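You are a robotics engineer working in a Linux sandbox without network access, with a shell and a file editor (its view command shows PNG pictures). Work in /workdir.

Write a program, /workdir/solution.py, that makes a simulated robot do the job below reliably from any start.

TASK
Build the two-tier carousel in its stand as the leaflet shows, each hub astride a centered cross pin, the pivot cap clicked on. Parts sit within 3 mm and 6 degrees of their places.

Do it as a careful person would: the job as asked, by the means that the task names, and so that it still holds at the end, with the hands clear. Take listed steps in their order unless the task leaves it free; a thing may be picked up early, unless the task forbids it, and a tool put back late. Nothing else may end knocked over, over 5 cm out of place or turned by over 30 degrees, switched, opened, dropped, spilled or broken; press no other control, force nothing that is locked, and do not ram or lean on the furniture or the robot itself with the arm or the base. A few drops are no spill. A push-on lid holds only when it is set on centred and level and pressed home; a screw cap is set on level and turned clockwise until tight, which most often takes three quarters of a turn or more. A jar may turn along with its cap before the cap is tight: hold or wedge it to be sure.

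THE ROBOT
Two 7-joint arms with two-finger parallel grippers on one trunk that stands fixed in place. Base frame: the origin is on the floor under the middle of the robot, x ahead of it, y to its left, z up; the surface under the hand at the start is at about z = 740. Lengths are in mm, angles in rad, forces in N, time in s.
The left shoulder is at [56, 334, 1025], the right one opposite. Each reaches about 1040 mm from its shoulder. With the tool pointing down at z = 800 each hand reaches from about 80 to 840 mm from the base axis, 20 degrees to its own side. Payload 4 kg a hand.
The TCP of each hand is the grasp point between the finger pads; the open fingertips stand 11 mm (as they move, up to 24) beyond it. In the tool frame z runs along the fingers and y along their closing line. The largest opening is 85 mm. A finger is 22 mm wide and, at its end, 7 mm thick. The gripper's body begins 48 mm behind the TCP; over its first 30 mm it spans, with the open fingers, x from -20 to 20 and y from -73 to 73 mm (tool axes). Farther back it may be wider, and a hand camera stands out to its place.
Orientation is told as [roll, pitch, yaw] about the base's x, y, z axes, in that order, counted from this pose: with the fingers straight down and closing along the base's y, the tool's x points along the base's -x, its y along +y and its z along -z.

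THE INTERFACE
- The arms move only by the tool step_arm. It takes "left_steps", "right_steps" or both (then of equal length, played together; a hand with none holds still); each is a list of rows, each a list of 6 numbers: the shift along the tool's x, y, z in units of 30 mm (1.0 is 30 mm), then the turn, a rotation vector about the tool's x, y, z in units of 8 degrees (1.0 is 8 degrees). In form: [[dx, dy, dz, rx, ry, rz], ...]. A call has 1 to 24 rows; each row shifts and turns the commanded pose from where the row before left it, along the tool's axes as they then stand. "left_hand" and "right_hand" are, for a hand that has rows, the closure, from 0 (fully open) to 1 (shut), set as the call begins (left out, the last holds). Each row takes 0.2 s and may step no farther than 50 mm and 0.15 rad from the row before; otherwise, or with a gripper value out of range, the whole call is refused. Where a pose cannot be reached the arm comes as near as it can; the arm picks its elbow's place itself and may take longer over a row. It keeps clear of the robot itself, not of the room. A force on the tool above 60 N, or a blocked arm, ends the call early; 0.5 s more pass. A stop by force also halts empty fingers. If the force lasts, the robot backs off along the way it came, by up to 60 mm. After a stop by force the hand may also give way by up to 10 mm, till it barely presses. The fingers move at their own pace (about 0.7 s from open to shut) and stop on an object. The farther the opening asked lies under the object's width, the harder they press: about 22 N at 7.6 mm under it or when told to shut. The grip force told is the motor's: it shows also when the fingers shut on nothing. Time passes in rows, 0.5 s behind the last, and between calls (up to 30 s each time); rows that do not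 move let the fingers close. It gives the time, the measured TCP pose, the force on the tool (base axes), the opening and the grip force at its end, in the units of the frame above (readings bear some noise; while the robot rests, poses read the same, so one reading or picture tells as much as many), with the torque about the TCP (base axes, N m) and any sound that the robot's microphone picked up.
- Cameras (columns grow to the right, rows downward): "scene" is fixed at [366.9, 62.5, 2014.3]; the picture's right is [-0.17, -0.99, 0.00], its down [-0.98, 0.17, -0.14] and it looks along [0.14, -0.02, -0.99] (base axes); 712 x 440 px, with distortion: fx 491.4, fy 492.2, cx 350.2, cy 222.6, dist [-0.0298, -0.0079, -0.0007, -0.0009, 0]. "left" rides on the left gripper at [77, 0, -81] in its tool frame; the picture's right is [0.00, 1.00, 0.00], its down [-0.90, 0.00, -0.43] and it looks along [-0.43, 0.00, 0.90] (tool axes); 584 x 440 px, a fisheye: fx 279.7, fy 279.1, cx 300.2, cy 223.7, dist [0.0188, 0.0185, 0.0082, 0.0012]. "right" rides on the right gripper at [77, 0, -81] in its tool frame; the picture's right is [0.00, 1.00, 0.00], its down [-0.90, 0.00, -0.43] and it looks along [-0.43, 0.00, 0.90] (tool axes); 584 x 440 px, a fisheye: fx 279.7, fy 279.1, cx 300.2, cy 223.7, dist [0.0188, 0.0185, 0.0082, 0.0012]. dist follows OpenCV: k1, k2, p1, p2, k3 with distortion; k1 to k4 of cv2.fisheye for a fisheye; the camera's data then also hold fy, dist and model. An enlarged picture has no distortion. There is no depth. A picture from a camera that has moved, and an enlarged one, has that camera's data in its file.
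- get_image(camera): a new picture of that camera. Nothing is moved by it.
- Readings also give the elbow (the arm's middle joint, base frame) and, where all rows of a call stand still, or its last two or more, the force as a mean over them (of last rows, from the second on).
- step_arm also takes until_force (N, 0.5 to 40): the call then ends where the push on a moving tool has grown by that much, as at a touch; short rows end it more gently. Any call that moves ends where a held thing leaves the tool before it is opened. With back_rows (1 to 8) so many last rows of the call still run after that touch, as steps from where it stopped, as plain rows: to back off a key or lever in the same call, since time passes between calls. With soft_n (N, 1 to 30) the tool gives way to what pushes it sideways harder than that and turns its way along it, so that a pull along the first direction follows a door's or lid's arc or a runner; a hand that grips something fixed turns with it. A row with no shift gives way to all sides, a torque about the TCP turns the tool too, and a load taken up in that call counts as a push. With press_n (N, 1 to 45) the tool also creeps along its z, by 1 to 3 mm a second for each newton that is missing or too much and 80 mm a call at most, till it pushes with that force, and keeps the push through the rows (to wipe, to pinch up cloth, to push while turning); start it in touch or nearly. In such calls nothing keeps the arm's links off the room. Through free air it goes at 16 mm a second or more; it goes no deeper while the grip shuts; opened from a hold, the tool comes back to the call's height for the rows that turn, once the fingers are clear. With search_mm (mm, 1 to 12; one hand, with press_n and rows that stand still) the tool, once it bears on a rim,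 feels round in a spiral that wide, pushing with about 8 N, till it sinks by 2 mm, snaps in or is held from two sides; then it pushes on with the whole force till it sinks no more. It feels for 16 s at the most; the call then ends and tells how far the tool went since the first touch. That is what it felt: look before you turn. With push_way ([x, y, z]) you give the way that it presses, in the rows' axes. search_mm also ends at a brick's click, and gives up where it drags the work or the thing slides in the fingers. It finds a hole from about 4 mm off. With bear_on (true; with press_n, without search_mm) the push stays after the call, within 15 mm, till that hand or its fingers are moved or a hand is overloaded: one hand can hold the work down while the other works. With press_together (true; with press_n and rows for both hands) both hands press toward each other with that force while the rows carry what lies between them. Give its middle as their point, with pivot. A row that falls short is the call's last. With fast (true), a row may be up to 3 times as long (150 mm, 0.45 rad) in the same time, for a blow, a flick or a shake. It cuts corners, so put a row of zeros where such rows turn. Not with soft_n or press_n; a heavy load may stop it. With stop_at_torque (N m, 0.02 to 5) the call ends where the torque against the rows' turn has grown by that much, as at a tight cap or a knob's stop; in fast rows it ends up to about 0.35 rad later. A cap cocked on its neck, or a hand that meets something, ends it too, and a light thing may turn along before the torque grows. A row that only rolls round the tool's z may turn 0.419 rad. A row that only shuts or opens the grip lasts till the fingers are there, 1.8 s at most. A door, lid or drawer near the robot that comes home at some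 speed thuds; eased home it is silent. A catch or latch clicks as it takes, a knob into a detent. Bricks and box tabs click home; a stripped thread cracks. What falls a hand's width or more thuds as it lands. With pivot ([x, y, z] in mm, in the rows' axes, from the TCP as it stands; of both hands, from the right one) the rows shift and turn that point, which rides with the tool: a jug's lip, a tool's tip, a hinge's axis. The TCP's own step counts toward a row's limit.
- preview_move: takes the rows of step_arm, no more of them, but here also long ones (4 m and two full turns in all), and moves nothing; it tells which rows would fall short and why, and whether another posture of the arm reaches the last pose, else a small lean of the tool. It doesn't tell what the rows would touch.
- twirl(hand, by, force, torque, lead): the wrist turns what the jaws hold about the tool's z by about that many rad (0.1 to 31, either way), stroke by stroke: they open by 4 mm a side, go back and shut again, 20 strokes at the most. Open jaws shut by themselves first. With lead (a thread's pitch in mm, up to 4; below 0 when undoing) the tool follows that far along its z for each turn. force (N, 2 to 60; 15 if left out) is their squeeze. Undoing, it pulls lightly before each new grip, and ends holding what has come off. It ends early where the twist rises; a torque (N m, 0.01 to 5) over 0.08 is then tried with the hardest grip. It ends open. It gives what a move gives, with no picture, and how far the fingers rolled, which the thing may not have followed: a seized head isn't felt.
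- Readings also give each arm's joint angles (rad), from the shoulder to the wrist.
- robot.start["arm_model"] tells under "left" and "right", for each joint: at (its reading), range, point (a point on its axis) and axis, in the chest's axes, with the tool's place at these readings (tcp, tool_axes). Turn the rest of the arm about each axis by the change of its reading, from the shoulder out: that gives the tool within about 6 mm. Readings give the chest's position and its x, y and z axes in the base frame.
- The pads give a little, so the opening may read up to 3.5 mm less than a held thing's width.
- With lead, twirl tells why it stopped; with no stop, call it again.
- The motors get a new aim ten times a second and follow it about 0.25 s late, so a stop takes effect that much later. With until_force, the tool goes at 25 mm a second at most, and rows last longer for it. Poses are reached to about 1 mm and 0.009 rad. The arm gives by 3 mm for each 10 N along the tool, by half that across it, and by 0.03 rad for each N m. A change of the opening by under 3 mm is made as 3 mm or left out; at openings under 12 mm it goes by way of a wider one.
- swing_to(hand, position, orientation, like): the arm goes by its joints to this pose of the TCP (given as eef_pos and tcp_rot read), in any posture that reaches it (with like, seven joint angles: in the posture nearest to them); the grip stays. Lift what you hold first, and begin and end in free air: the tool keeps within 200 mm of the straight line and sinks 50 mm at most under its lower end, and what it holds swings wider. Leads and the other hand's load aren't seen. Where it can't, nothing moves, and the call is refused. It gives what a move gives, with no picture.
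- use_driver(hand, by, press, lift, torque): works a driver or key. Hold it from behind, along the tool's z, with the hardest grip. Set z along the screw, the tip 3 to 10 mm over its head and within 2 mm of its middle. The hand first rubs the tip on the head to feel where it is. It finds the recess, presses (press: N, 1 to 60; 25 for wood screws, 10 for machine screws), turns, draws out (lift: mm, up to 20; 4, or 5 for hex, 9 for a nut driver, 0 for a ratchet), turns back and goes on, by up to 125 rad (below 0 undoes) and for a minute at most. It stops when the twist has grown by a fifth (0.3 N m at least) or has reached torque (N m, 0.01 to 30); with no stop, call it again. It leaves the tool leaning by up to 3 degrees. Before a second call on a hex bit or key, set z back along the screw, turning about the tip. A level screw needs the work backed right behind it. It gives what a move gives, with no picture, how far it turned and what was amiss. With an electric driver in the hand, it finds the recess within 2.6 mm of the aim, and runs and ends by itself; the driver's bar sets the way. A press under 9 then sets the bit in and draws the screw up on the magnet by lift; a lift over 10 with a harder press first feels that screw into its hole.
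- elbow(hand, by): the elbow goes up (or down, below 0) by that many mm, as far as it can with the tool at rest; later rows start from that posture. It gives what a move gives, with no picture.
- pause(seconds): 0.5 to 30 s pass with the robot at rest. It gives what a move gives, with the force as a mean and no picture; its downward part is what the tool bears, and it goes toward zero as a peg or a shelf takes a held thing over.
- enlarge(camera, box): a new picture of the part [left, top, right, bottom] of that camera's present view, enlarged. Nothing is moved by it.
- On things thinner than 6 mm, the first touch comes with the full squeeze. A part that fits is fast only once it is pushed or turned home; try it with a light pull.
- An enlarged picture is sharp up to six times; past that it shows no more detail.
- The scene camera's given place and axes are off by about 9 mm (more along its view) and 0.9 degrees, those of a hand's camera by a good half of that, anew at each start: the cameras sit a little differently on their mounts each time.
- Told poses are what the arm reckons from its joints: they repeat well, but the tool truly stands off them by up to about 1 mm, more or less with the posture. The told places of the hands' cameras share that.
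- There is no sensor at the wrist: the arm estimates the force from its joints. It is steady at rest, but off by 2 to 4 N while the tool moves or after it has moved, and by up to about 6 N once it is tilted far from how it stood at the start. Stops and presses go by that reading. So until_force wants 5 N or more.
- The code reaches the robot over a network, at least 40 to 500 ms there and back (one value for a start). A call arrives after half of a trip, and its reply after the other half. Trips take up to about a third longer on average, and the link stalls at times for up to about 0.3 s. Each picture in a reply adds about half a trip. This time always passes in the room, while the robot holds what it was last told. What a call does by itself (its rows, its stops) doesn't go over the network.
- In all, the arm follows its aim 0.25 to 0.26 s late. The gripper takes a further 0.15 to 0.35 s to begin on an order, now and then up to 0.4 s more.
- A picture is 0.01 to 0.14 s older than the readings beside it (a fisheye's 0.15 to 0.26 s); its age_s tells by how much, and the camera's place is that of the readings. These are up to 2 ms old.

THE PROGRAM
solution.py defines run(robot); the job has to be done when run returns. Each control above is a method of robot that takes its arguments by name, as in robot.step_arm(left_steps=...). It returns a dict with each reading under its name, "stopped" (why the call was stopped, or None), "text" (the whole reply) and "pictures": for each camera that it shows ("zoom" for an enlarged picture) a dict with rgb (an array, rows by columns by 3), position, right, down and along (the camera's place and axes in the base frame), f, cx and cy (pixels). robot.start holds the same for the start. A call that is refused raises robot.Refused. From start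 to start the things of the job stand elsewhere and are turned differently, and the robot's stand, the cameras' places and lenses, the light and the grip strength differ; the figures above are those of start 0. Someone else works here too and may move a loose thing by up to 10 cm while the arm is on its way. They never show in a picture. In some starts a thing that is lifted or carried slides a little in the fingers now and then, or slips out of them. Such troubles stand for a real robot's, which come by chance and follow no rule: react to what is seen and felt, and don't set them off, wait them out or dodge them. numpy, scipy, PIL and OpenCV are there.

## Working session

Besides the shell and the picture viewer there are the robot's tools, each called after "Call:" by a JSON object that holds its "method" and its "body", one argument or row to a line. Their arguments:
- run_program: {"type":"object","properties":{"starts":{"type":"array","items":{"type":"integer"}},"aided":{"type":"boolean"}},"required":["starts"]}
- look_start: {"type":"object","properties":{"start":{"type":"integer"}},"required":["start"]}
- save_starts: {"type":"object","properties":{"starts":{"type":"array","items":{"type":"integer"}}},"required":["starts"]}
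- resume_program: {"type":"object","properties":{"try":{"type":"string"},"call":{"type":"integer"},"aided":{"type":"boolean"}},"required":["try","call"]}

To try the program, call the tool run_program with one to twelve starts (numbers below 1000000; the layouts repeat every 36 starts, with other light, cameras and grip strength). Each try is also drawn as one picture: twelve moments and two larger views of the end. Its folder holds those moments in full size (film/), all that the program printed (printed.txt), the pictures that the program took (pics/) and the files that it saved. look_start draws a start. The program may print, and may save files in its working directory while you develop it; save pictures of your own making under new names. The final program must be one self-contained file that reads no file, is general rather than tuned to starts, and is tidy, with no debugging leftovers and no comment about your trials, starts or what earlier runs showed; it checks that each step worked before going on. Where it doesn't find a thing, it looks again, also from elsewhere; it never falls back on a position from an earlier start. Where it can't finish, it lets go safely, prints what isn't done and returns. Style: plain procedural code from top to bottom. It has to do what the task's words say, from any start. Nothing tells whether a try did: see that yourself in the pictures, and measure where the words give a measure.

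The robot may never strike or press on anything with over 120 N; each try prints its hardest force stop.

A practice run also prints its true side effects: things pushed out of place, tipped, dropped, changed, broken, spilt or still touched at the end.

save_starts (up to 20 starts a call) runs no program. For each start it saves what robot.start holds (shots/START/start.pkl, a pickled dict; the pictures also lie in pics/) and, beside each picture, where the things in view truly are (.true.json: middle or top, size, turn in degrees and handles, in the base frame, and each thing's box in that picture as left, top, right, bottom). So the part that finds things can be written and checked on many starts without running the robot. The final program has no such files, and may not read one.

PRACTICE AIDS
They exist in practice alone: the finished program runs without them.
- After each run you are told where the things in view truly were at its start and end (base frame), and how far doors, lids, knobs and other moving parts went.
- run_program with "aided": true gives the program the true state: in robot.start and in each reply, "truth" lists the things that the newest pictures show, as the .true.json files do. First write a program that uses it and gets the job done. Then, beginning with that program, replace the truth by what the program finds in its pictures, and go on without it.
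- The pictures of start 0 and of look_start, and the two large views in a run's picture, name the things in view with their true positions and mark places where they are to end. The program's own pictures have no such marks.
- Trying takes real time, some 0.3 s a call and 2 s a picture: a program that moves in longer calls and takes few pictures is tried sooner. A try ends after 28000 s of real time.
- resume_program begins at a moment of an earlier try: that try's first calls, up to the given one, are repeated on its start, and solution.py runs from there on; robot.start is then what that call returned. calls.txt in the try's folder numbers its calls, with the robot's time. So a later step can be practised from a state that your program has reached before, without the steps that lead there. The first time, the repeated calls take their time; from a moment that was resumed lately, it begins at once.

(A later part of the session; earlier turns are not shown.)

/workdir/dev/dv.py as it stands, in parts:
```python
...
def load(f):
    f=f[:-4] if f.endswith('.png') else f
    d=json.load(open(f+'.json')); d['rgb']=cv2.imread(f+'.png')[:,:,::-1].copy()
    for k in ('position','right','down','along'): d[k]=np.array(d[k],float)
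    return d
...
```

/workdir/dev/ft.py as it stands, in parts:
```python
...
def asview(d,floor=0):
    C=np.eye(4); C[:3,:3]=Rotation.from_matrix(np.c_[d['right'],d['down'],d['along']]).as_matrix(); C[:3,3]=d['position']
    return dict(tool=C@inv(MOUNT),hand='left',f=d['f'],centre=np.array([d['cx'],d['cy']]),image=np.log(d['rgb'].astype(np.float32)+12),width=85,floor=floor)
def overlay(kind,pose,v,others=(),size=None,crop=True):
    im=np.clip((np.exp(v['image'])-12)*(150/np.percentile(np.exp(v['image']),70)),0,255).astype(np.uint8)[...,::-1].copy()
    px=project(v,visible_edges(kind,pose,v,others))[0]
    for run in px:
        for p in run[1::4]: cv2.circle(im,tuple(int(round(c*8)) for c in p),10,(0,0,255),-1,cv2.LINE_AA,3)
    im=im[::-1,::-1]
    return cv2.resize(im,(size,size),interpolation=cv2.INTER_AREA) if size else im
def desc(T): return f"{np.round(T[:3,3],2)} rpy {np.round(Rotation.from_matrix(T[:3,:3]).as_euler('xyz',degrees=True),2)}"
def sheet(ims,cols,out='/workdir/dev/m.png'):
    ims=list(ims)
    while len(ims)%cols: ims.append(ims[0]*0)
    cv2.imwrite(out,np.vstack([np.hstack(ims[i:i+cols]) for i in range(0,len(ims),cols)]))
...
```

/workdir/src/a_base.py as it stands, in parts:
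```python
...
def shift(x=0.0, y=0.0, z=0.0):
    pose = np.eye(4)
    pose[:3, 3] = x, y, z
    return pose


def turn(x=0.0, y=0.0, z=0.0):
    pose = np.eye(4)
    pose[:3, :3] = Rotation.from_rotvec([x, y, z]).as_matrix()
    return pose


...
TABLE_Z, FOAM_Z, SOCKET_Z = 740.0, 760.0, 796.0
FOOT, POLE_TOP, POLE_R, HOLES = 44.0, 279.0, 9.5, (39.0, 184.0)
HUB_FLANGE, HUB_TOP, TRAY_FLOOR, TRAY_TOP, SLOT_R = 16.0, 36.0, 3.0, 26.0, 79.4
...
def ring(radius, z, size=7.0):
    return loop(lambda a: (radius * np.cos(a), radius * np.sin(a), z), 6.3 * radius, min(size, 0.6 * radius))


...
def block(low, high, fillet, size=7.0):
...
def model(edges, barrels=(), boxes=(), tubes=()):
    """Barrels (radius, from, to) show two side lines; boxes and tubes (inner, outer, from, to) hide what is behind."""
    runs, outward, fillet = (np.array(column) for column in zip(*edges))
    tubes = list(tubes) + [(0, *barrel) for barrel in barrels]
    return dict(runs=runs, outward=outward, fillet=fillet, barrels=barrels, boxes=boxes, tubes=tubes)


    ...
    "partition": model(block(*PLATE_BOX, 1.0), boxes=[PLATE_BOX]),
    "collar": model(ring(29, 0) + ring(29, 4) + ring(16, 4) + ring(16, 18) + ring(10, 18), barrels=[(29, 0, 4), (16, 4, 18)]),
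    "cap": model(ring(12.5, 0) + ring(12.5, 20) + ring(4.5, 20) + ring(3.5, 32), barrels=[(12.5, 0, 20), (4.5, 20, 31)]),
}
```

```bash
cd /workdir && cat solution.py dev/mont.py dev/cal.py; ls runs/008_start19 runs/008_start19/pics | head -80; ls shots/0; cat shots/0/pics/*scene*.true.json | head -60
```

```text
import numpy as np, cv2, math
from scipy.spatial.transform import Rotation as Rot
R0 = np.diag([-1.0, 1.0, -1.0])
def rot(roll=0, pitch=0, yaw=0):
    return Rot.from_euler("xyz", [roll, pitch, yaw]).as_matrix() @ R0
def rpy(R):
    return Rot.from_matrix(R @ R0).as_euler("xyz")
S = {}
def note(r):
    S["last"] = r
    return r
def pose(h):
    r = S["last"]
    return np.array(r[h + "_eef_pos"], float), rot(*r[h + "_tcp_rot"])
def rows_to(p0, Ra, p1, Rb, step=40.0, turn=0.13):
    rv = Rot.from_matrix(Ra.T @ Rb).as_rotvec()
    n = max(1, math.ceil(np.linalg.norm(p1 - p0) / step), math.ceil(np.linalg.norm(rv) / turn))
    rows = []
    for i in range(n):
        Ri = Ra @ Rot.from_rotvec(rv * i / n).as_matrix()
        rows.append(list(Ri.T @ (p1 - p0) / n / 30) + list(rv / n / math.radians(8)))
    return [[float(v) for v in r] for r in rows]
def move(robot, h, p, R=None, grip=None, step=40.0, **kw):
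    p0, Ra = pose(h)
    rows = rows_to(p0, Ra, np.array(p, float), Ra if R is None else R, step)
    for i in range(0, len(rows), 24):
        a = {h + "_steps": rows[i:i + 24]}
        if grip is not None: a[h + "_hand"] = grip
        r = note(robot.step_arm(**a, **kw))
        if r["stopped"]: break
    return r
def show(h, tag=""):
    r = S["last"]
    print(tag, "t", r["time"], r[h+"_eef_pos"], r[h+"_tcp_rot"], "F", r[h+"_force"], "M", r[h+"_moment"], "w", r[h+"_width"], r[h+"_grasp_force"], "q", r[h+"_joint angles"], r["stopped"])
FISH = {}
def hand_cam(h):
    c = FISH[h]
    p, R = pose(h)
    Rc = R @ np.array([[0, 1, 0], [-0.9017, 0, -0.4323], [-0.4323, 0, 0.9017]]).T
    return p + R @ np.array([77, 0, -81.0]), Rc, c
def fish_px(h, P):
    pos, Rc, c = hand_cam(h)
    v = (np.atleast_2d(P) - pos) @ Rc
    r = np.hypot(v[:, 0], v[:, 1]); th = np.arctan2(r, v[:, 2]); k = c["dist"]
    td = th * (1 + k[0] * th**2 + k[1] * th**4 + k[2] * th**6 + k[3] * th**8)
    return np.c_[c["cx"] + c["f"] * td * v[:, 0] / np.maximum(r, 1e-9), c["cy"] + c["fy"] * td * v[:, 1] / np.maximum(r, 1e-9)]
def zoom(robot, h, P, half):
    pos, Rc, c = hand_cam(h)
    u, v = fish_px(h, np.array(P, float))[0]
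    s = max(half * c["f"] / np.linalg.norm(P - pos), 20)
    box = [max(0, u - s), max(0, v - s), min(584, u + s), min(440, v + s)]
    r = robot.enlarge(camera=h, box=[int(round(b)) for b in box])
    print("zoom", P, r["text"], r["pictures"]["zoom"]["f"])
    return r
def init(robot):
    note(robot.start)
    for h in ("left", "right"): FISH[h] = robot.start["pictures"][h]
ARM = {}
def init_arms(start):
    for h in ("left", "right"):
        m = start["arm_model"][h]
        c = np.array(start["chest position"], float)
        ax = np.array(m["axis"], float); ax /= np.linalg.norm(ax, axis=1)[:, None]
        ARM[h] = dict(at=np.array(m["at"]), lim=np.array(m["range"]), pt=np.array(m["point"]) + c, ax=ax,
                      tcp=np.array(m["tcp"]) + c, R=Rot.from_matrix(np.array(m["tool_axes"]).T).as_matrix())
def fk(h, q):
    a = ARM[h]; q = np.atleast_2d(q)
    R = np.tile(np.eye(3), (len(q), 1, 1)); t = np.zeros((len(q), 3)); pts = []; axs = []
    for i in range(7):
        pts.append(R @ a["pt"][i] + t); axs.append(R @ a["ax"][i])
        R = R @ Rot.from_rotvec(np.outer(q[:, i] - a["at"][i], a["ax"][i])).as_matrix()
        t = pts[-1] - R @ a["pt"][i]
    return R @ a["tcp"] + t, R @ a["R"], np.stack(pts, 1), np.stack(axs, 1)
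def ik(h, q, p, R, n=40):
    q = np.array(np.atleast_2d(q), float); lim = ARM[h]["lim"]
    for _ in range(n):
        pp, RR, pts, axs = fk(h, q)
        e = np.c_[(p - pp) / 300, Rot.from_matrix(R @ RR.transpose(0, 2, 1)).as_rotvec()]
        J = np.concatenate([np.cross(axs, pp[:, None] - pts) / 300, axs], 2).transpose(0, 2, 1)
        d = (J.transpose(0, 2, 1) @ np.linalg.solve(J @ J.transpose(0, 2, 1) + 1e-3 * np.eye(6), e[..., None]))[..., 0]
        q = np.clip(q + d * np.minimum(1, 0.5 / (np.abs(d).max(1, keepdims=True) + 1e-9)), lim[:, 0], lim[:, 1])
    return q, np.linalg.norm(e, axis=1)
def lean(az, tilt):
    return rot(0, -tilt, az)
def joints(h):
    return np.array(S["last"][h + "_joint angles"], float)
def best_q(h, p, R, w=0.15):
    rng = np.random.default_rng(0); lim = ARM[h]["lim"]
    s = joints(h) + rng.normal(0, 1, (100, 7)) * [0.6, .3, .6, .3, 1.2, .6, 2.5]
    s[0] = joints(h)
    q, e = ik(h, np.clip(s, lim[:, 0], lim[:, 1]), p, R)
    m = np.minimum(q - lim[:, 0], lim[:, 1] - q).min(1)
    el = fk(h, q)[2][:, 3, 2]
    sc = np.minimum(m, 0.5) - w * np.abs(q - joints(h)).max(1) + np.minimum(el - 1250, 0) / 200 - 100 * (e > 0.003)
    return q[np.argmax(sc)]
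def swing(robot, h, p, R, q=None):
    q = best_q(h, np.array(p, float), R) if q is None else q
    t0 = S["last"]["time"]; q0 = joints(h)
    r = note(robot.swing_to(hand=h, position=[float(v) for v in p], orientation=[float(v) for v in rpy(R)], like=[float(v) for v in q]))
    pp, RR, _, _ = fk(h, joints(h))
    print("swing", h, "dt %.1f" % (r["time"] - t0), "dq %.2f" % np.abs(q - q0).max(), "q", np.round(q, 2), "dev", np.round(np.abs(joints(h) - q).max(), 3), "perr", np.round(pose(h)[0] - p, 1), "rerr", np.round(Rot.from_matrix(pose(h)[1] @ R.T).as_rotvec(), 3), "fkerr", np.round(pp[0] - pose(h)[0], 1), r["stopped"])
    return r
def cam_pose(target, az, pitch, dist):
    """tool pose whose camera looks at target along azimuth az, pitch from vertical"""
    R = lean(az, pitch - 0.447)
    along = R @ np.array([-0.4323, 0, 0.9017])
    return np.array(target) - dist * along - R @ np.array([77, 0, -81.0]), R
import pickle
def run(robot):
    init(robot); init_arms(robot.start)
    D = []
    def snap(h, tag, box=(170, 70, 430, 330), **kw):
        a = pose(h)
        note(robot.pause(seconds=0.5))
        r = robot.enlarge(camera=h, box=list(box))
        D.append(dict(r["pictures"]["zoom"], tag=tag, hand=h, eef=pose(h), eef0=a, q=joints(h), **kw))
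    for h, T in (("right", np.array([625, -190, 760.])), ("left", np.array([610, 360, 760.]))):
        R = lean(-1.3 if h == "right" else 1.3, 0)
        swing(robot, h, T + [0, 0, 130], R)
        for dp, w, t in (([0,0,90],0,0), ([0,0,90],0.9,0), ([0,0,90],-0.9,0), ([0,0,200],-0.9,0), ([0,0,200],0.9,0), ([40,50,130],0,0), ([-40,-50,130],0,0), ([0,0,110],0,0.5), ([0,0,110],0,-0.4)):
            move(robot, h, T + dp, R @ Rot.from_euler("zy", [w, t]).as_matrix())
            snap(h, "cal")
        if h == "right":
            move(robot, h, T + [0, 0, 70], R)
            snap(h, "small", (250, 150, 350, 250), cmd=np.zeros(3))
            c = np.zeros(3)
            for d in [[0,0,0]] + [[0.3,0,0]]*6 + [[0,0.3,0]]*6 + [[-0.3,-0.3,0]]*4:
                note(robot.step_arm(right_steps=[[d[0]/30, d[1]/30, d[2]/30, 0, 0, 0]]))
                c = c + R @ d
                snap(h, "small", (250, 150, 350, 250), cmd=c)
            move(robot, h, T + [-100, -100, 250], R)
    for az, pi in ((0.2, 0.8), (1.5, 0.9), (2.9, 0.5), (1.5, 0.2)):
        p, R = cam_pose([615, 300, 780], az, pi, 230)
        swing(robot, "left", p, R); snap("left", "part", (220,140,380,300))
    for az, pi in ((0.2, 0.5), (1.5, 0.9), (2.9, 0.9), (1.5, 0.1)):
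        p, R = cam_pose([345+128*math.cos(math.radians(4)), 350+128*math.sin(math.radians(4)), 755], az, pi, 190)
        swing(robot, "left", p, R); snap("left", "rim", (260,185,340,265))
    pickle.dump(D, open("views.pkl", "wb"))
import sys, cv2, numpy as np
def mont(files, out, cols=2, scale=1.0, flip=False, gain=1.0):
    ims=[cv2.imread(f) for f in files]
    if flip: ims=[im[::-1,::-1] for im in ims]
    ims=[cv2.resize(im,None,fx=scale,fy=scale,interpolation=cv2.INTER_AREA if scale<1 else cv2.INTER_CUBIC) for im in ims]
    h=max(i.shape[0] for i in ims); w=max(i.shape[1] for i in ims)
    rows=(len(ims)+cols-1)//cols
    M=np.zeros((rows*h,cols*w,3),np.uint8)
    for k,im in enumerate(ims):
        im=np.clip(im.astype(float)*gain,0,255).astype(np.uint8)
        cv2.putText(im,files[k].split('/')[-1][:-4],(3,12),0,0.4,(0,255,255),1)
        M[k//cols*h:k//cols*h+im.shape[0],k%cols*w:k%cols*w+im.shape[1]]=im
    cv2.imwrite(out,M)
if __name__=="__main__":
    import argparse
    ap=argparse.ArgumentParser(); ap.add_argument('files',nargs='+'); ap.add_argument('-o',default='/workdir/dev/m.png'); ap.add_argument('-c',type=int,default=2); ap.add_argument('-s',type=float,default=1.0); ap.add_argument('-f',action='store_true'); ap.add_argument('-g',type=float,default=1.0)
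    a=ap.parse_args(); mont(a.files,a.o,a.c,a.s,a.f,a.g)
import sys,pickle; sys.path.insert(0,'/workdir/dev')
from dv import *
from scipy.optimize import least_squares
def corrected(d,x):
    e=dict(d); R=Rc(d); e['position']=np.array(d['position'])+R@x[:3]; R2=R@Rot.from_rotvec(x[3:6]).as_matrix()
    e['right'],e['down'],e['along']=R2.T; return e
def back(d,uv,z):
    r=np.c_[(uv[:,0]-d['cx'])/d['f'],(uv[:,1]-d['cy'])/d['f'],np.ones(len(uv))]@Rc(d).T
    return d['position']+r*((z-d['position'][2])/r[:,2])[:,None]
def calib(V,T,verbose=True):
    sift=cv2.SIFT_create(3000,contrastThreshold=0.02); F=[]
    for d in V:
        im=plane_view(d,T,[1,0,0],[0,1,0],(-110,110),(-130,130),2.5,0)
        k,des=sift.detectAndCompute(cv2.cvtColor(im,cv2.COLOR_BGR2GRAY),None)
        P=np.array([p.pt for p in k])/2.5+[-110,-130]; P=np.c_[P+T[:2],np.full(len(P),T[2])]
        F.append((proj(d,P),des,P))
    M=[]
    for i in range(len(V)):
        for j in range(i):
            m=[a for a,b in cv2.BFMatcher().knnMatch(F[i][1],F[j][1],k=2) if a.distance<0.7*b.distance]
            a=np.array([k.queryIdx for k in m],int); b=np.array([k.trainIdx for k in m],int)
            dd=F[i][2][a]-F[j][2][b]; ok=np.linalg.norm(dd,axis=1)<30
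            if ok.sum()<15: continue
            ok&=np.linalg.norm(dd-np.median(dd[ok],0),axis=1)<4
            M.append((i,j,F[i][0][a[ok]],F[j][0][b[ok]]))
    def res(x):
        C=[corrected(d,x) for d in V]
        return np.concatenate([(back(C[i],a,T[2]+x[6])-back(C[j],b,T[2]+x[6]))[:,:2].ravel() for i,j,a,b in M])
    s=least_squares(res,np.zeros(7),loss='soft_l1',f_scale=0.3,x_scale=[1,1,1,.005,.005,.005,1])
    if verbose: print('n',len(s.fun)//2,'pairs',len(M),'x',np.round(s.x[:3],2),np.round(np.degrees(s.x[3:6]),3),round(s.x[6],2),'med',np.median(np.abs(s.fun)).round(3))
    return s.x
if __name__=='__main__':
    D=pickle.load(open('/workdir/runs/007_start19/views.pkl','rb'))
    T=np.array([630,-190,760.])
    x=calib(D[:10],T)
    for sub in ([0,1,2,3,4],[5,6,7,8,9],[0,1,2,7,8],[0,1,8,9],[2,3,5,6]): calib([D[i] for i in sub],T)
    pickle.dump([corrected(d,x) for d in D],open('/workdir/dev/views19.pkl','wb'))
    for d in D[:3]:
        p,R=d['eef']; print(np.round(R.T@(d['position']-p),2),np.round(R.T@Rc(d),4).T.tolist())
runs/008_start19:
calls.txt
film
film.png
pics
printed.txt
solution.py
views.pkl

runs/008_start19/pics:
000_left.json
000_left.png
000_right.json
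000_right.png
000_scene.json
000_scene.png
004_zoom.json
004_zoom.png
008_zoom.json
008_zoom.png
012_zoom.json
012_zoom.png
015_zoom.json
015_zoom.png
019_zoom.json
019_zoom.png
022_zoom.json
022_zoom.png
026_zoom.json
026_zoom.png
029_zoom.json
029_zoom.png
033_zoom.json
033_zoom.png
036_zoom.json
036_zoom.png
040_zoom.json
040_zoom.png
043_zoom.json
043_zoom.png
046_zoom.json
046_zoom.png
050_zoom.json
050_zoom.png
053_zoom.json
053_zoom.png
057_zoom.json
057_zoom.png
060_zoom.json
060_zoom.png
063_zoom.json
063_zoom.png
067_zoom.json
067_zoom.png
070_zoom.json
070_zoom.png
074_zoom.json
074_zoom.png
077_zoom.json
077_zoom.png
080_zoom.json
080_zoom.png
084_zoom.json
084_zoom.png
087_zoom.json
087_zoom.png
091_zoom.json
091_zoom.png
094_zoom.json
094_zoom.png
100_zoom.json
100_zoom.png
104_zoom.json
104_zoom.png
107_zoom.json
107_zoom.png
111_zoom.json
111_zoom.png
115_zoom.json
115_zoom.png
pics
start.pkl
{"time_s": 0.0, "things": [{"name": "carousel stand", "centre": [530.0, 46.0, 768.0], "size": [180.0, 180.0, 56.0], "yaw": 164.0, "tilt": 0, "foot_top_z": [740.0, 796.0], "box": [306, 191, 384, 269]}, {"name": "carousel pole", "centre": [823.0, -237.0, 781.0], "size": [19.0, 19.0, 323.0], "yaw": 3.0, "tilt": 90, "foot_top_z": [772.0, 791.0], "box": [372, 85, 492, 119]}, {"name": "cross pin", "centre": [723.0, -421.0, 775.0], "size": [66.0, 6.0, 6.0], "yaw": -87.0, "tilt": 0, "foot_top_z": [772.0, 778.0], "box": [496, 123, 520, 131]}, {"name": "tray hub", "centre": [731.0, -125.0, 778.0], "size": [56.0, 56.0, 36.0], "yaw": -87.0, "tilt": 0, "foot_top_z": [760.0, 796.0], "box": [386, 132, 408, 154]}, {"name": "carousel tray", "centre": [481.0, 442.0, 753.0], "size": [280.0, 280.0, 26.0], "yaw": -121.0, "tilt": 0, "foot_top_z": [740.0, 766.0], "box": [139, 221, 252, 333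]}, {"name": "tray partition", "centre": [765.0, 486.0, 771.0], "size": [113.0, 5.0, 50.0], "yaw": 0.0, "tilt": 0, "foot_top_z": [746.0, 796.0], "box": [156, 147, 169, 193]}, {"name": "tray partition", "centre": [765.0, 450.0, 771.0], "size": [113.0, 5.0, 50.0], "yaw": 0.0, "tilt": 0, "foot_top_z": [746.0, 796.0], "box": [169, 145, 182, 191]}, {"name": "tray partition", "centre": [765.0, 414.0, 771.0], "size": [113.0, 5.0, 50.0], "yaw": 0.0, "tilt": 0, "foot_top_z": [746.0, 796.0], "box": [184, 142, 195, 188]}, {"name": "tray partition", "centre": [765.0, 378.0, 771.0], "size": [113.0, 5.0, 50.0], "yaw": 0.0, "tilt": 0, "foot_top_z": [746.0, 796.0], "box": [198, 140, 210, 186]}, {"name": "retaining collar", "centre": [740.0, -271.0, 769.0], "size": [58.0, 58.0, 18.0], "yaw": -87.0, "tilt": 0, "foot_top_z": [760.0, 778.0], "box": [439, 121, 461, 143]}, {"name": "cross pin", "centre": [763.0, -418.0, 775.0], "size": [66.0, 6.0, 6.0], "yaw": -87.0, "tilt": 0, "foot_top_z": [772.0, 778.0], "box": [491, 109, 516, 117]}, {"name": "tray hub", "centre": [736.0, -197.0, 778.0], "size": [56.0, 56.0, 36.0], "yaw": -87.0, "tilt": 0, "foot_top_z": [760.0, 796.0], "box": [413, 126, 434, 148]}, {"name": "carousel tray", "centre": [481.0, -360.0, 753.0], "size": [280.0, 280.0, 26.0], "yaw": 20.0, "tilt": 0, "foot_top_z": [740.0, 766.0], "box": [449, 169, 558, 277]}, {"name": "tray partition", "centre": [765.0, 342.0, 771.0], "size": [113.0, 5.0, 50.0], "yaw": 0.0, "tilt": 0, "foot_top_z": [746.0, 796.0], "box": [211, 137, 223, 184]}, {"name": "tray partition", "centre": [765.0, 306.0, 771.0], "size": [113.0, 5.0, 50.0], "yaw": 0.0, "tilt": 0, "foot_top_z": [746.0, 796.0], "box": [225, 135, 236, 181]}, {"name": "tray partition", "centre": [765.0, 270.0, 771.0], "size": [113.0, 5.0, 50.0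], "yaw": 0.0, "tilt": 0, "foot_top_z": [746.0, 796.0], "box": [239, 133, 251, 179]}]}
```

View /workdir/start0/pics/000_scene.png

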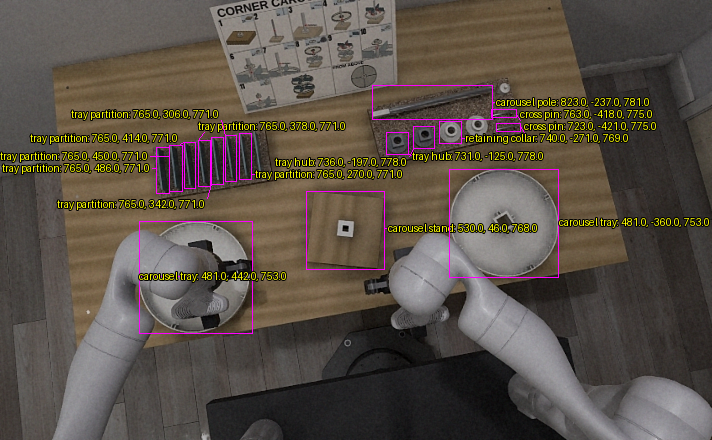

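View /workdir/dev/m.png

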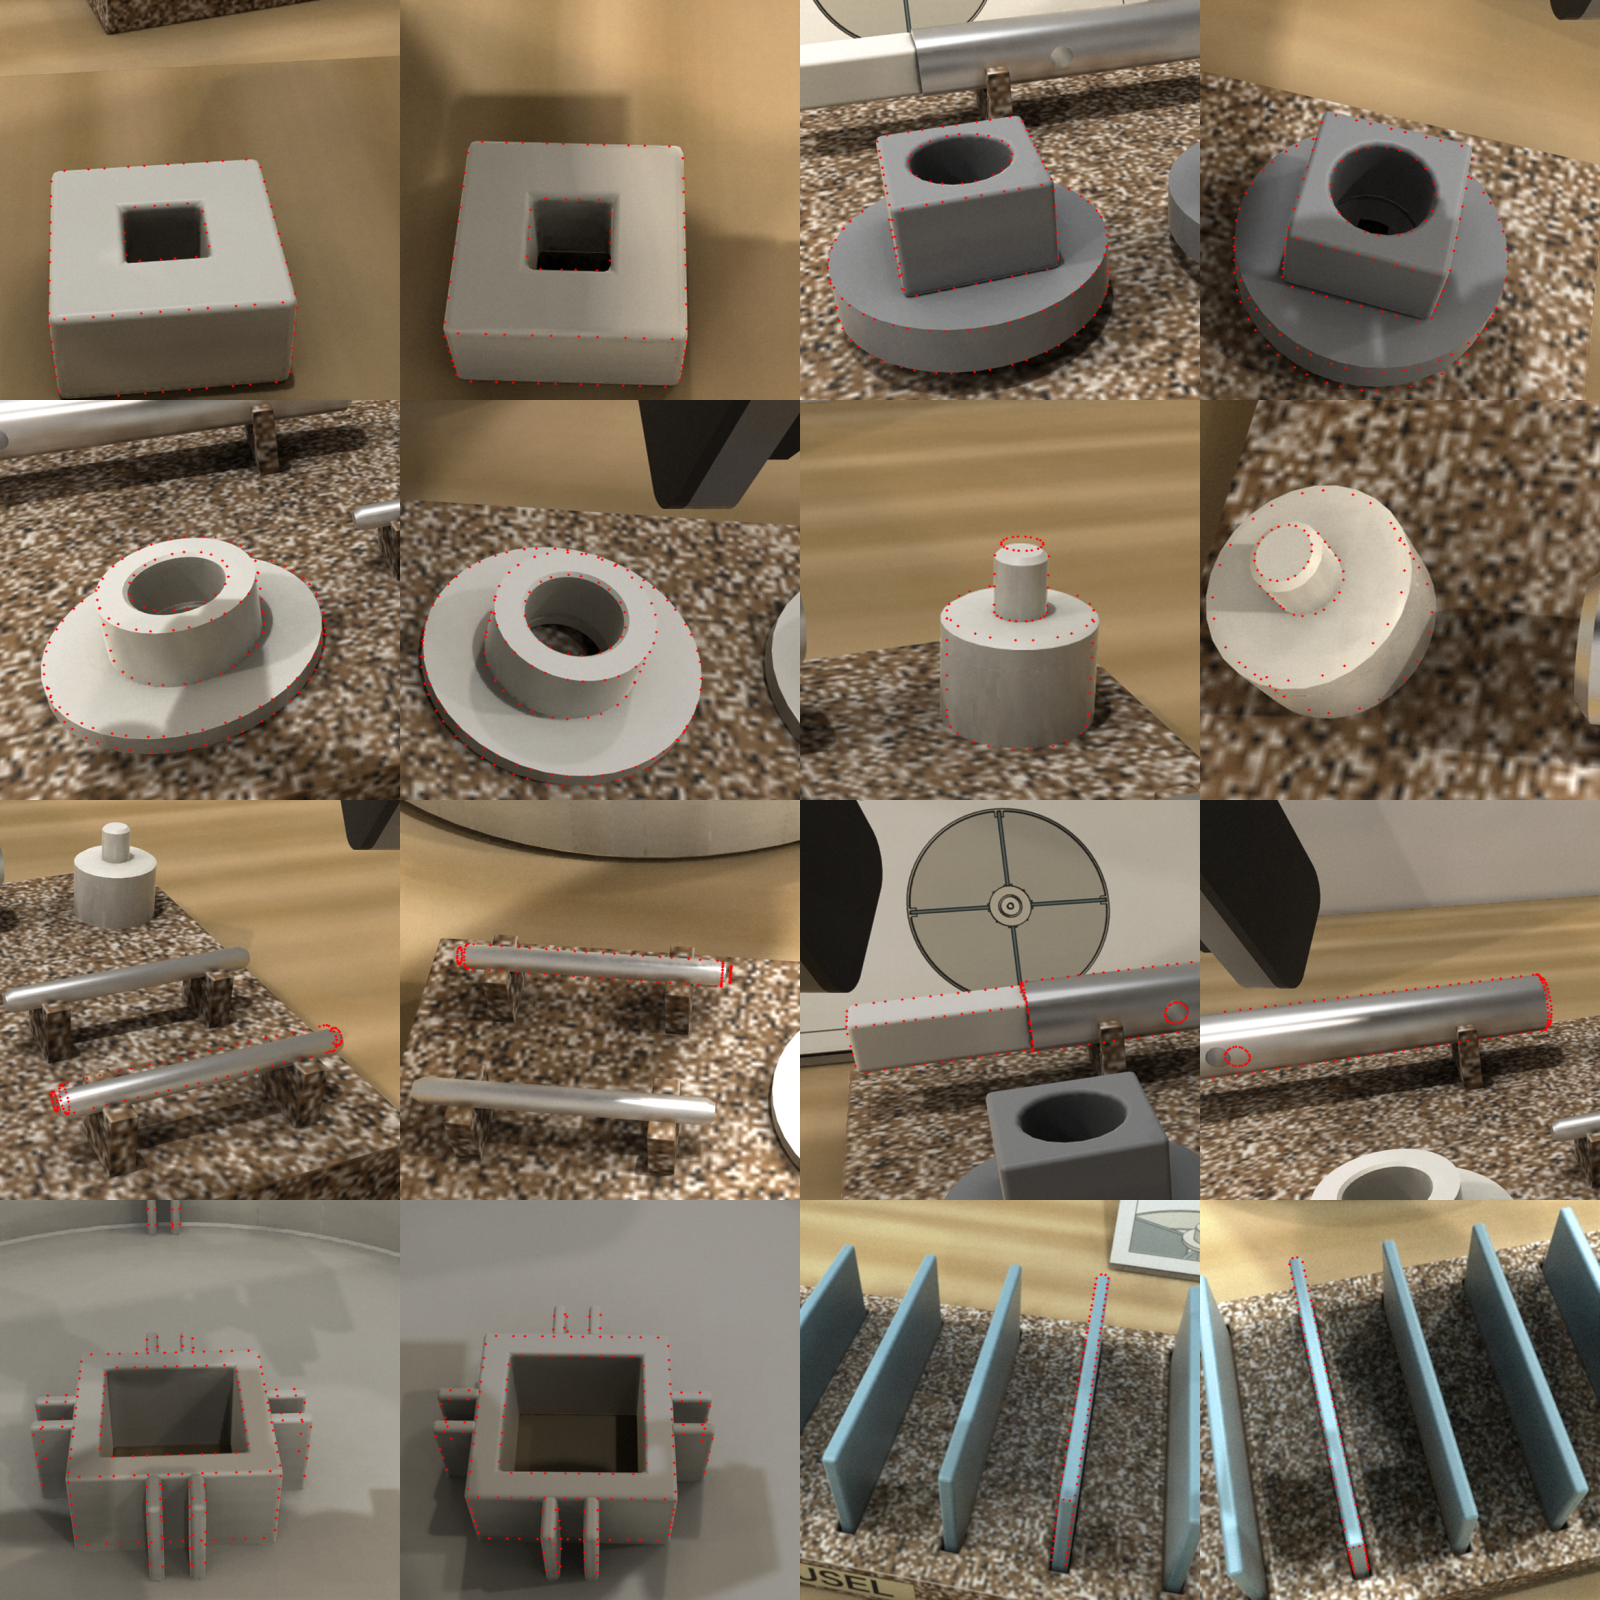

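```bash
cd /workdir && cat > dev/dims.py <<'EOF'
exec(open('/workdir/dev/ft.py').read().split("if __name__")[0])
from scipy.optimize import minimize
V=[asview(d) for d in pickle.load(open('/workdir/dev/views19.pkl','rb'))]
r=math.radians
lying=lambda x,y,z,a: shift(x,y,z)@turn(z=r(a))@turn(x=QUARTER)
def tune(kind,make,p0,T,vs,sp,names):
    p=np.array(p0,float)
    def sc(p):
        MODELS[kind]=make(*p); return fit(kind,T,vs,sp)
    T,s=sc(p)
    for st in (0.8,0.4,0.2,0.1):
        for i in range(len(p)):
            for sgn in (1,-1):
                while True:
                    q=p.copy(); q[i]+=sgn*st
                    P,t=sc(q)
                    if t>s+0.002: p,s,T=q,t,P
                    else: break
        print(kind,dict(zip(names,p.round(2))),round(s,3),desc(T),flush=True)
    MODELS[kind]=make(*p)
    return [overlay(kind,T,v,size=400) for v in vs]
ims=[]
ims+=tune('collar',lambda R,h,r1,H,b:model(ring(R,0)+ring(R,h)+ring(r1,h)+ring(r1,H)+ring(b,H),barrels=[(R,0,h),(r1,h,H)]),[29,4,15,18,10],shift(596,-285,760),[V[i] for i in (23,27,31,35)],[2,2,.3,.004,.004,.001],'R h r H b'.split())
ims+=tune('cap',lambda R,h,r1,H:model(ring(R,0)+ring(R,h)+ring(r1,h)+ring(r1,H-1.2)+ring(r1-1,H),barrels=[(R,0,h),(r1,h,H-1.2)]),[13,19,4.5,31],shift(683,-377,760),[V[i] for i in (24,28,32,36)],[2,2,.3,.004,.004,.001],'R h r H'.split())
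ims+=tune('hub',lambda R,h0,h1,a,H,b:model(block((-a,-a,h1),(a,a,H),1.0)+ring(b,H)+ring(R,h1)+ring(R,h0),barrels=[(R,h0,h1)],boxes=[((-a,-a,h1),(a,a,H))]),[28,6,16,15,36,9.9],shift(587,-64,760),[V[i] for i in (10,13,16,19)],[2,2,.2,.004,.004,.05],'R h0 h1 a H b'.split())
sheet(ims,4)
EOF
time python3 dev/dims.py
```

```text
collar {'R': np.float64(29.0), 'h': np.float64(4.0), 'r': np.float64(15.8), 'H': np.float64(17.2), 'b': np.float64(10.0)} 0.535 [ 598.34 -284.75  759.74] rpy [-0.07 -0.16  0.  ]
collar {'R': np.float64(29.0), 'h': np.float64(4.0), 'r': np.float64(16.2), 'H': np.float64(17.6), 'b': np.float64(10.0)} 0.551 [ 598.35 -284.75  759.73] rpy [-0.14 -0.29  0.  ]
collar {'R': np.float64(29.0), 'h': np.float64(4.0), 'r': np.float64(16.0), 'H': np.float64(17.6), 'b': np.float64(9.8)} 0.577 [ 598.41 -284.77  759.73] rpy [-0.17 -0.34  0.  ]
collar {'R': np.float64(29.0), 'h': np.float64(4.0), 'r': np.float64(16.0), 'H': np.float64(17.6), 'b': np.float64(9.8)} 0.577 [ 598.41 -284.77  759.73] rpy [-0.17 -0.34  0.  ]
cap {'R': np.float64(13.8), 'h': np.float64(19.0), 'r': np.float64(4.5), 'H': np.float64(30.2)} 0.397 [ 683.49 -377.38  759.42] rpy [ 0.07 -0.04 -0.  ]
cap {'R': np.float64(13.4), 'h': np.float64(18.2), 'r': np.float64(4.5), 'H': np.float64(30.2)} 0.505 [ 683.27 -377.08  759.64] rpy [ 0.13 -0.03 -0.  ]
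cap {'R': np.float64(13.4), 'h': np.float64(18.2), 'r': np.float64(4.5), 'H': np.float64(30.2)} 0.505 [ 683.27 -377.08  759.64] rpy [ 0.13 -0.03 -0.  ]
cap {'R': np.float64(13.5), 'h': np.float64(18.2), 'r': np.float64(4.5), 'H': np.float64(30.2)} 0.509 [ 683.27 -377.07  759.63] rpy [ 0.13 -0.04 -0.  ]
hub {'R': np.float64(28.0), 'h0': np.float64(6.0), 'h1': np.float64(16.0), 'a': np.float64(15.0), 'H': np.float64(36.0), 'b': np.float64(9.9)} 0.433 [586.28 -64.79 759.78] rpy [-0.02 -0.03  2.49]
hub {'R': np.float64(28.0), 'h0': np.float64(6.0), 'h1': np.float64(16.4), 'a': np.float64(15.0), 'H': np.float64(36.0), 'b': np.float64(9.9)} 0.442 [586.29 -64.83 759.59] rpy [-0.04 -0.13  2.77]
hub {'R': np.float64(27.8), 'h0': np.float64(6.2), 'h1': np.float64(16.4), 'a': np.float64(15.0), 'H': np.float64(35.8), 'b': np.float64(9.9)} 0.454 [586.07 -64.93 759.52] rpy [-0.15 -0.14  2.25]
hub {'R': np.float64(27.8), 'h0': np.float64(6.2), 'h1': np.float64(16.4), 'a': np.float64(15.1), 'H': np.float64(35.8), 'b': np.float64(9.9)} 0.457 [586.02 -64.95 759.52] rpy [-0.19 -0.11  1.75]
real	0m31.797s
user	0m44.217s
sys	0m1.146s
```

View /workdir/dev/m.png

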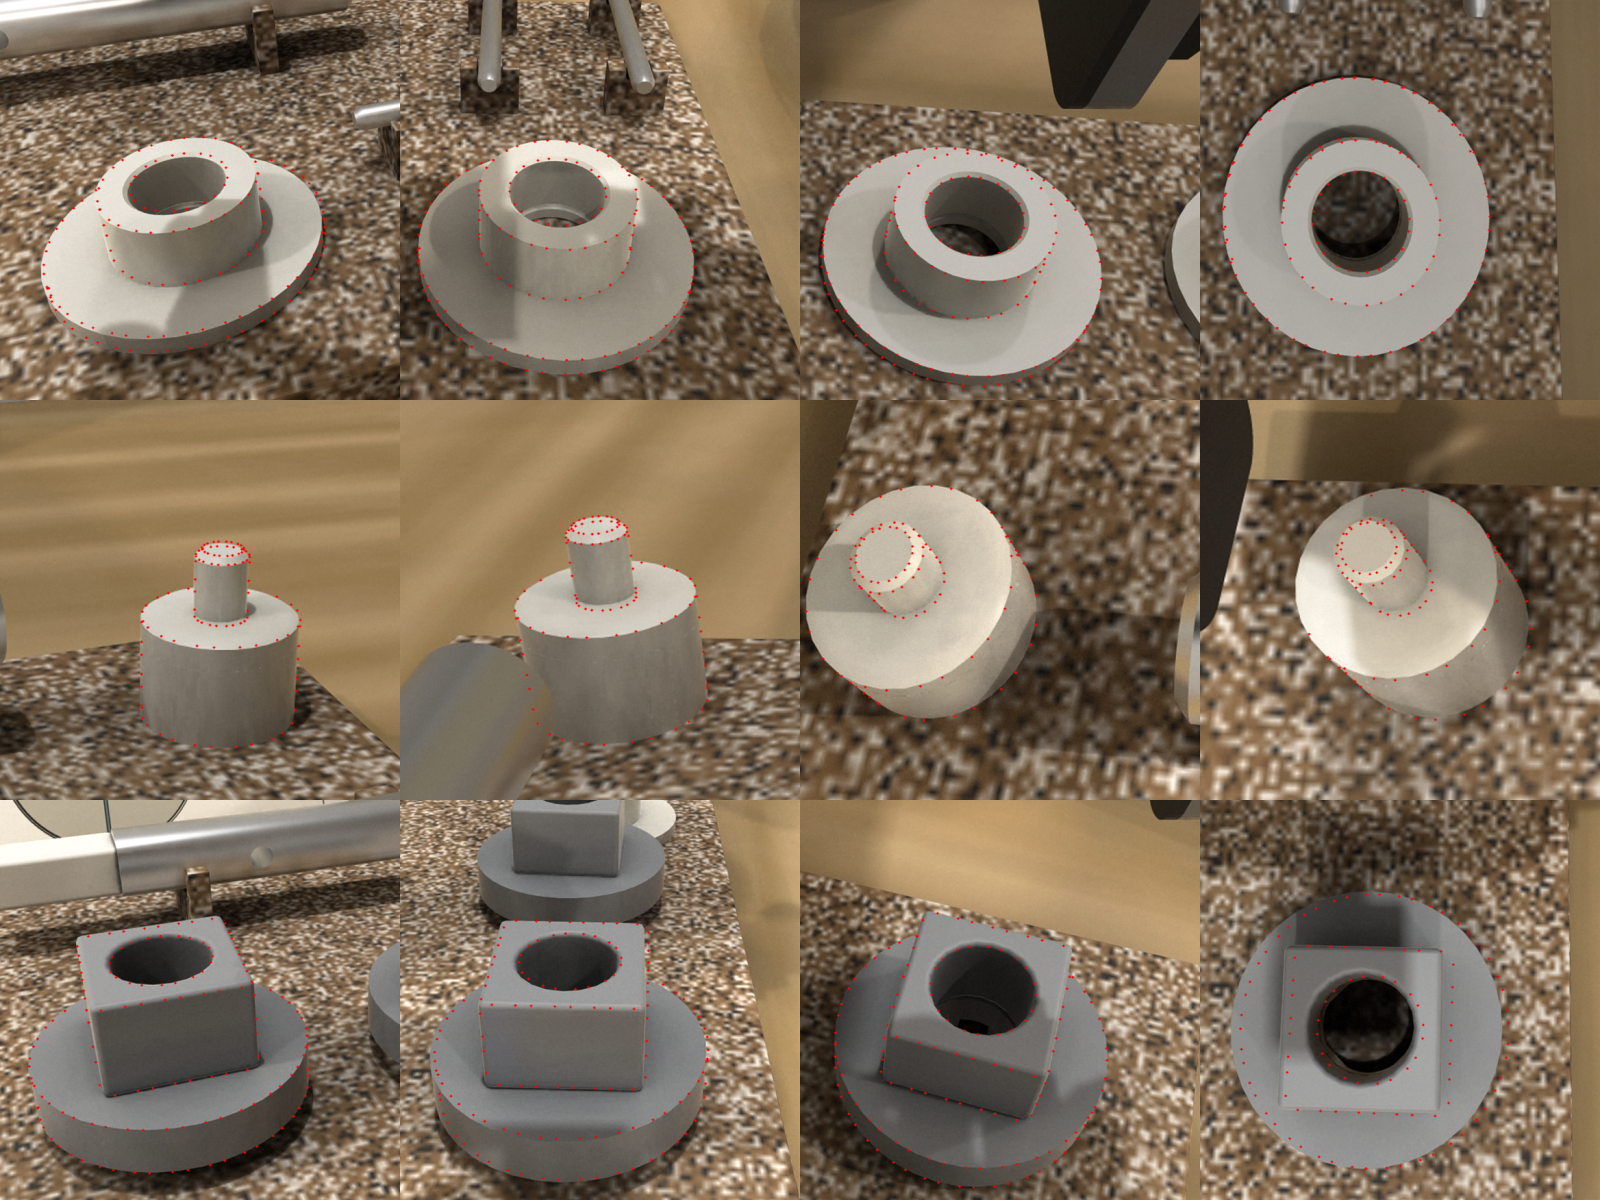

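```bash
cd /workdir && python3 - <<'EOF'
import re
s=open('src/a_base.py').read()
s=s.replace('''    "collar": model(ring(29, 0) + ring(29, 4) + ring(16, 4) + ring(16, 18) + ring(10, 18), barrels=[(29, 0, 4), (16, 4, 18)]),
    "cap": model(ring(12.5, 0) + ring(12.5, 20) + ring(4.5, 20) + ring(3.5, 32), barrels=[(12.5, 0, 20), (4.5, 20, 31)]),
''','''    "collar": model(ring(29, 0) + ring(29, 4) + ring(16, 4) + ring(16, 18) + ring(10.8, 18), barrels=[(29, 0, 4), (16, 4, 18)]),
    "cap": model(ring(13.5, 0) + ring(13.5, 18) + ring(4.5, 18) + ring(4.5, 29) + ring(3.5, 30),
                 barrels=[(13.5, 0, 18), (4.5, 18, 29)]),
''')
s=s.replace("(39.0, 184.0)","(39.0, 187.5)")
open('src/a_base.py','w').write(s)
EOF
python3 - <<'EOF'
import pickle,numpy as np
np.set_printoptions(suppress=True,precision=3,linewidth=150)
s=pickle.load(open('/workdir/shots/0/start.pkl','rb'))
print(s.keys())
for h in ('left','right'):
    m=s['arm_model'][h]
    for k,v in m.items(): print(h,k,np.array(v).tolist())
print({k:(v if k!='rgb' else v.shape) for k,v in s['pictures']['right'].items()})
EOF
cat runs/008_start19/calls.txt | head -30; cat runs/008_start19/printed.txt | head; cat runs/008_start19/pics/004_zoom.json
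```

```text
dict_keys(['stopped', 'text', 'time', 'left_eef_pos', 'left_tcp_rot', 'left_force', 'left_moment', 'left_width', 'left_grasp_force', 'left_joint angles', 'left_elbow', 'right_eef_pos', 'right_tcp_rot', 'right_force', 'right_moment', 'right_width', 'right_grasp_force', 'right_joint angles', 'right_elbow', 'chest position', 'chest axes', 'pictures', 'arm_model'])
left at [-0.821, 0.53564, -1.39661, 1.58877, 0.53093, 1.46538, 2.5323]
left range [[-3.05433, 3.05433], [-2.19911, 2.19911], [-3.05433, 3.05433], [0.03491, 2.53073], [-3.05433, 3.05433], [-2.04204, 2.04204], [-3.05433, 3.05433]]
left point [[60.0, 330.0, -128.4], [56.1, 333.7, 0.0], [124.6, 416.6, 180.9], [194.9, 490.5, 365.0], [362.1, 367.2, 346.6], [448.4, 306.8, 335.6], [448.6, 306.7, 168.1]]
left axis [[0.0, 0.0, -1.0], [-0.7318, 0.6815, 0.0], [0.3479, 0.3735, 0.8599], [0.4504, 0.7378, -0.5027], [0.8159, -0.5688, -0.1038], [0.572, 0.8203, 0.0009], [0.0017, -0.0001, -1.0]]
left slides [False, False, False, False, False, False, False]
left tcp [448.9, 306.7, 26.1]
left tool_axes [[-1.0, -0.0003, -0.0017], [-0.0003, 1.0, -0.0001], [0.0017, -0.0001, -1.0]]
right at [0.70511, 0.28588, -0.0548, 1.43501, 0.01571, 1.42244, 2.38185]
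right range [[-3.05433, 3.05433], [-2.19911, 2.19911], [-3.05433, 3.05433], [0.03491, 2.53073], [-3.05433, 3.05433], [-2.04204, 2.04204], [-3.05433, 3.05433]]
right point [[60.0, -330.0, -128.4], [63.5, -334.1, 0.0], [112.8, -300.5, 201.8], [153.6, -257.4, 403.8], [298.6, -110.8, 372.8], [374.4, -38.5, 357.0], [374.1, -38.5, 189.6]]
right axis [[0.0, 0.0, 1.0], [-0.6482, 0.7615, 0.0], [-0.2147, -0.1828, -0.9594], [-0.6872, 0.7263, 0.0155], [-0.7167, -0.6813, 0.1491], [-0.689, 0.7248, 0.0], [0.001, 0.0009, 1.0]]
right slides [False, False, False, False, False, False, False]
right tcp [374.0, -38.6, 47.5]
right tool_axes [[-1.0, -0.0003, 0.001], [-0.0003, 1.0, -0.0009], [-0.001, -0.0009, -1.0]]
{'position': array([ 296.8,  -39. , 1153.6]), 'right': array([ 0.001,  1.   , -0.   ]), 'down': array([ 0.903, -0.001,  0.43 ]), 'along': array([ 0.43 , -0.001, -0.903]), 'f': 279.7, 'cx': 300.2, 'cy': 223.7, 'fy': 279.1, 'dist': array([0.019, 0.018, 0.008, 0.001]), 'model': 'fisheye', 'age_s': 0.207, 'rgb': (440, 584, 3)}
1 2.8 s swing_to
2 3.8 s step_arm
3 4.9 s pause
4 5.0 s enlarge
5 7.1 s step_arm
6 8.2 s pause
7 8.3 s enlarge
8 11.8 s step_arm
9 13.0 s pause
10 13.1 s enlarge
11 14.4 s step_arm
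12 15.5 s pause
13 15.6 s enlarge
14 19.1 s step_arm
15 20.2 s pause
16 20.3 s enlarge
17 22.4 s step_arm
18 23.6 s pause
19 23.7 s enlarge
20 25.9 s step_arm
21 27.0 s pause
22 27.1 s enlarge
23 29.4 s step_arm
24 30.6 s pause
25 30.7 s enlarge
26 32.8 s step_arm
27 33.9 s pause
28 34.0 s enlarge
29 35.6 s step_arm
30 36.8 s pause
swing right dt 2.8 dq 0.59 q [ 0.39  0.78  0.3   1.22 -0.23  1.17  1.76] dev 0.046 perr [-0.1 -0.1  0. ] rerr [-0.001  0.002  0.003] fkerr [ 0.2 -0.   0.4] None
swing left dt 14.1 dq 2.50 q [ 2.67 -0.8   2.43  1.37 -2.61 -1.17 -1.6 ] dev 0.1 perr [ 0.1 -0.3 -0.2] rerr [ 0.002 -0.006 -0.001] fkerr [-0.4 -0.   0. ] None
swing left dt 2.9 dq 0.65 q [ 2.44 -0.92  1.72  1.98 -1.77 -1.15 -1.46] dev 0.023 perr [-0.1  0.4  0.2] rerr [-0.002  0.002 -0.002] fkerr [ 0.2  0.6 -0. ] None
swing left dt 6.7 dq 1.79 q [ 0.65  0.87  0.48  1.23 -3.05 -1.22 -1.84] dev 0.051 perr [ 0.2  0.2 -0.5] rerr [ 0.004 -0.002  0.   ] fkerr [-0.4 -0.2 -0.3] None
swing left dt 12.1 dq 2.67 q [ 0.46  0.93  0.94  1.12 -0.68  1.44  0.6 ] dev 0.08 perr [-0.6 -0.  -0.1] rerr [-0.    -0.002  0.001] fkerr [ 0.4 -0.2  0.5] None
swing left dt 4.3 dq 1.15 q [-0.24  0.74 -0.26  1.27 -0.07  1.17  1.71] dev 0.011 perr [ 0.1 -0.   0.6] rerr [-0.001  0.     0.001] fkerr [ 0.4 -0.2 -0.1] None
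swing left dt 3.1 dq 0.70 q [-0.59  0.61 -0.76  1.98  0.63  0.75  2.4 ] dev 0.001 perr [ 0.1 -0.6 -0. ] rerr [-0.     0.001 -0.003] fkerr [-0.4  0.3 -0.3] None
swing left dt 4.5 dq 1.28 q [0.69 0.65 0.49 1.91 0.23 0.74 1.19] dev 0.002 perr [ 0.3 -0.2 -0.2] rerr [ 0.003 -0.    -0.001] fkerr [ 0.5 -0.5  0. ] None
swing left dt 3.2 dq 0.70 q [ 0.3   0.94  0.55  1.29 -0.27  1.44  0.49] dev 0.014 perr [ 0.4 -0.2 -0.2] rerr [-0.004 -0.002  0.001] fkerr [-0.1  0.5 -0.3] None
swing left dt 4.7 dq 1.28 q [-0.83  0.76 -0.74  1.78  0.19  0.87  1.73] dev 0.016 perr [0.1 0.2 0.4] rerr [ 0.     0.004 -0.   ] fkerr [-0.3  0.7  0.2] None
{"position": [604.7, -115.4, 931.6], "right": [0.9651, 0.2619, 0.003], "down": [0.2352, -0.8713, 0.4307], "along": [0.1154, -0.415, -0.9025], "f": 527.1, "cx": 292.3, "cy": 351.7, "age_s": 0.213}
```

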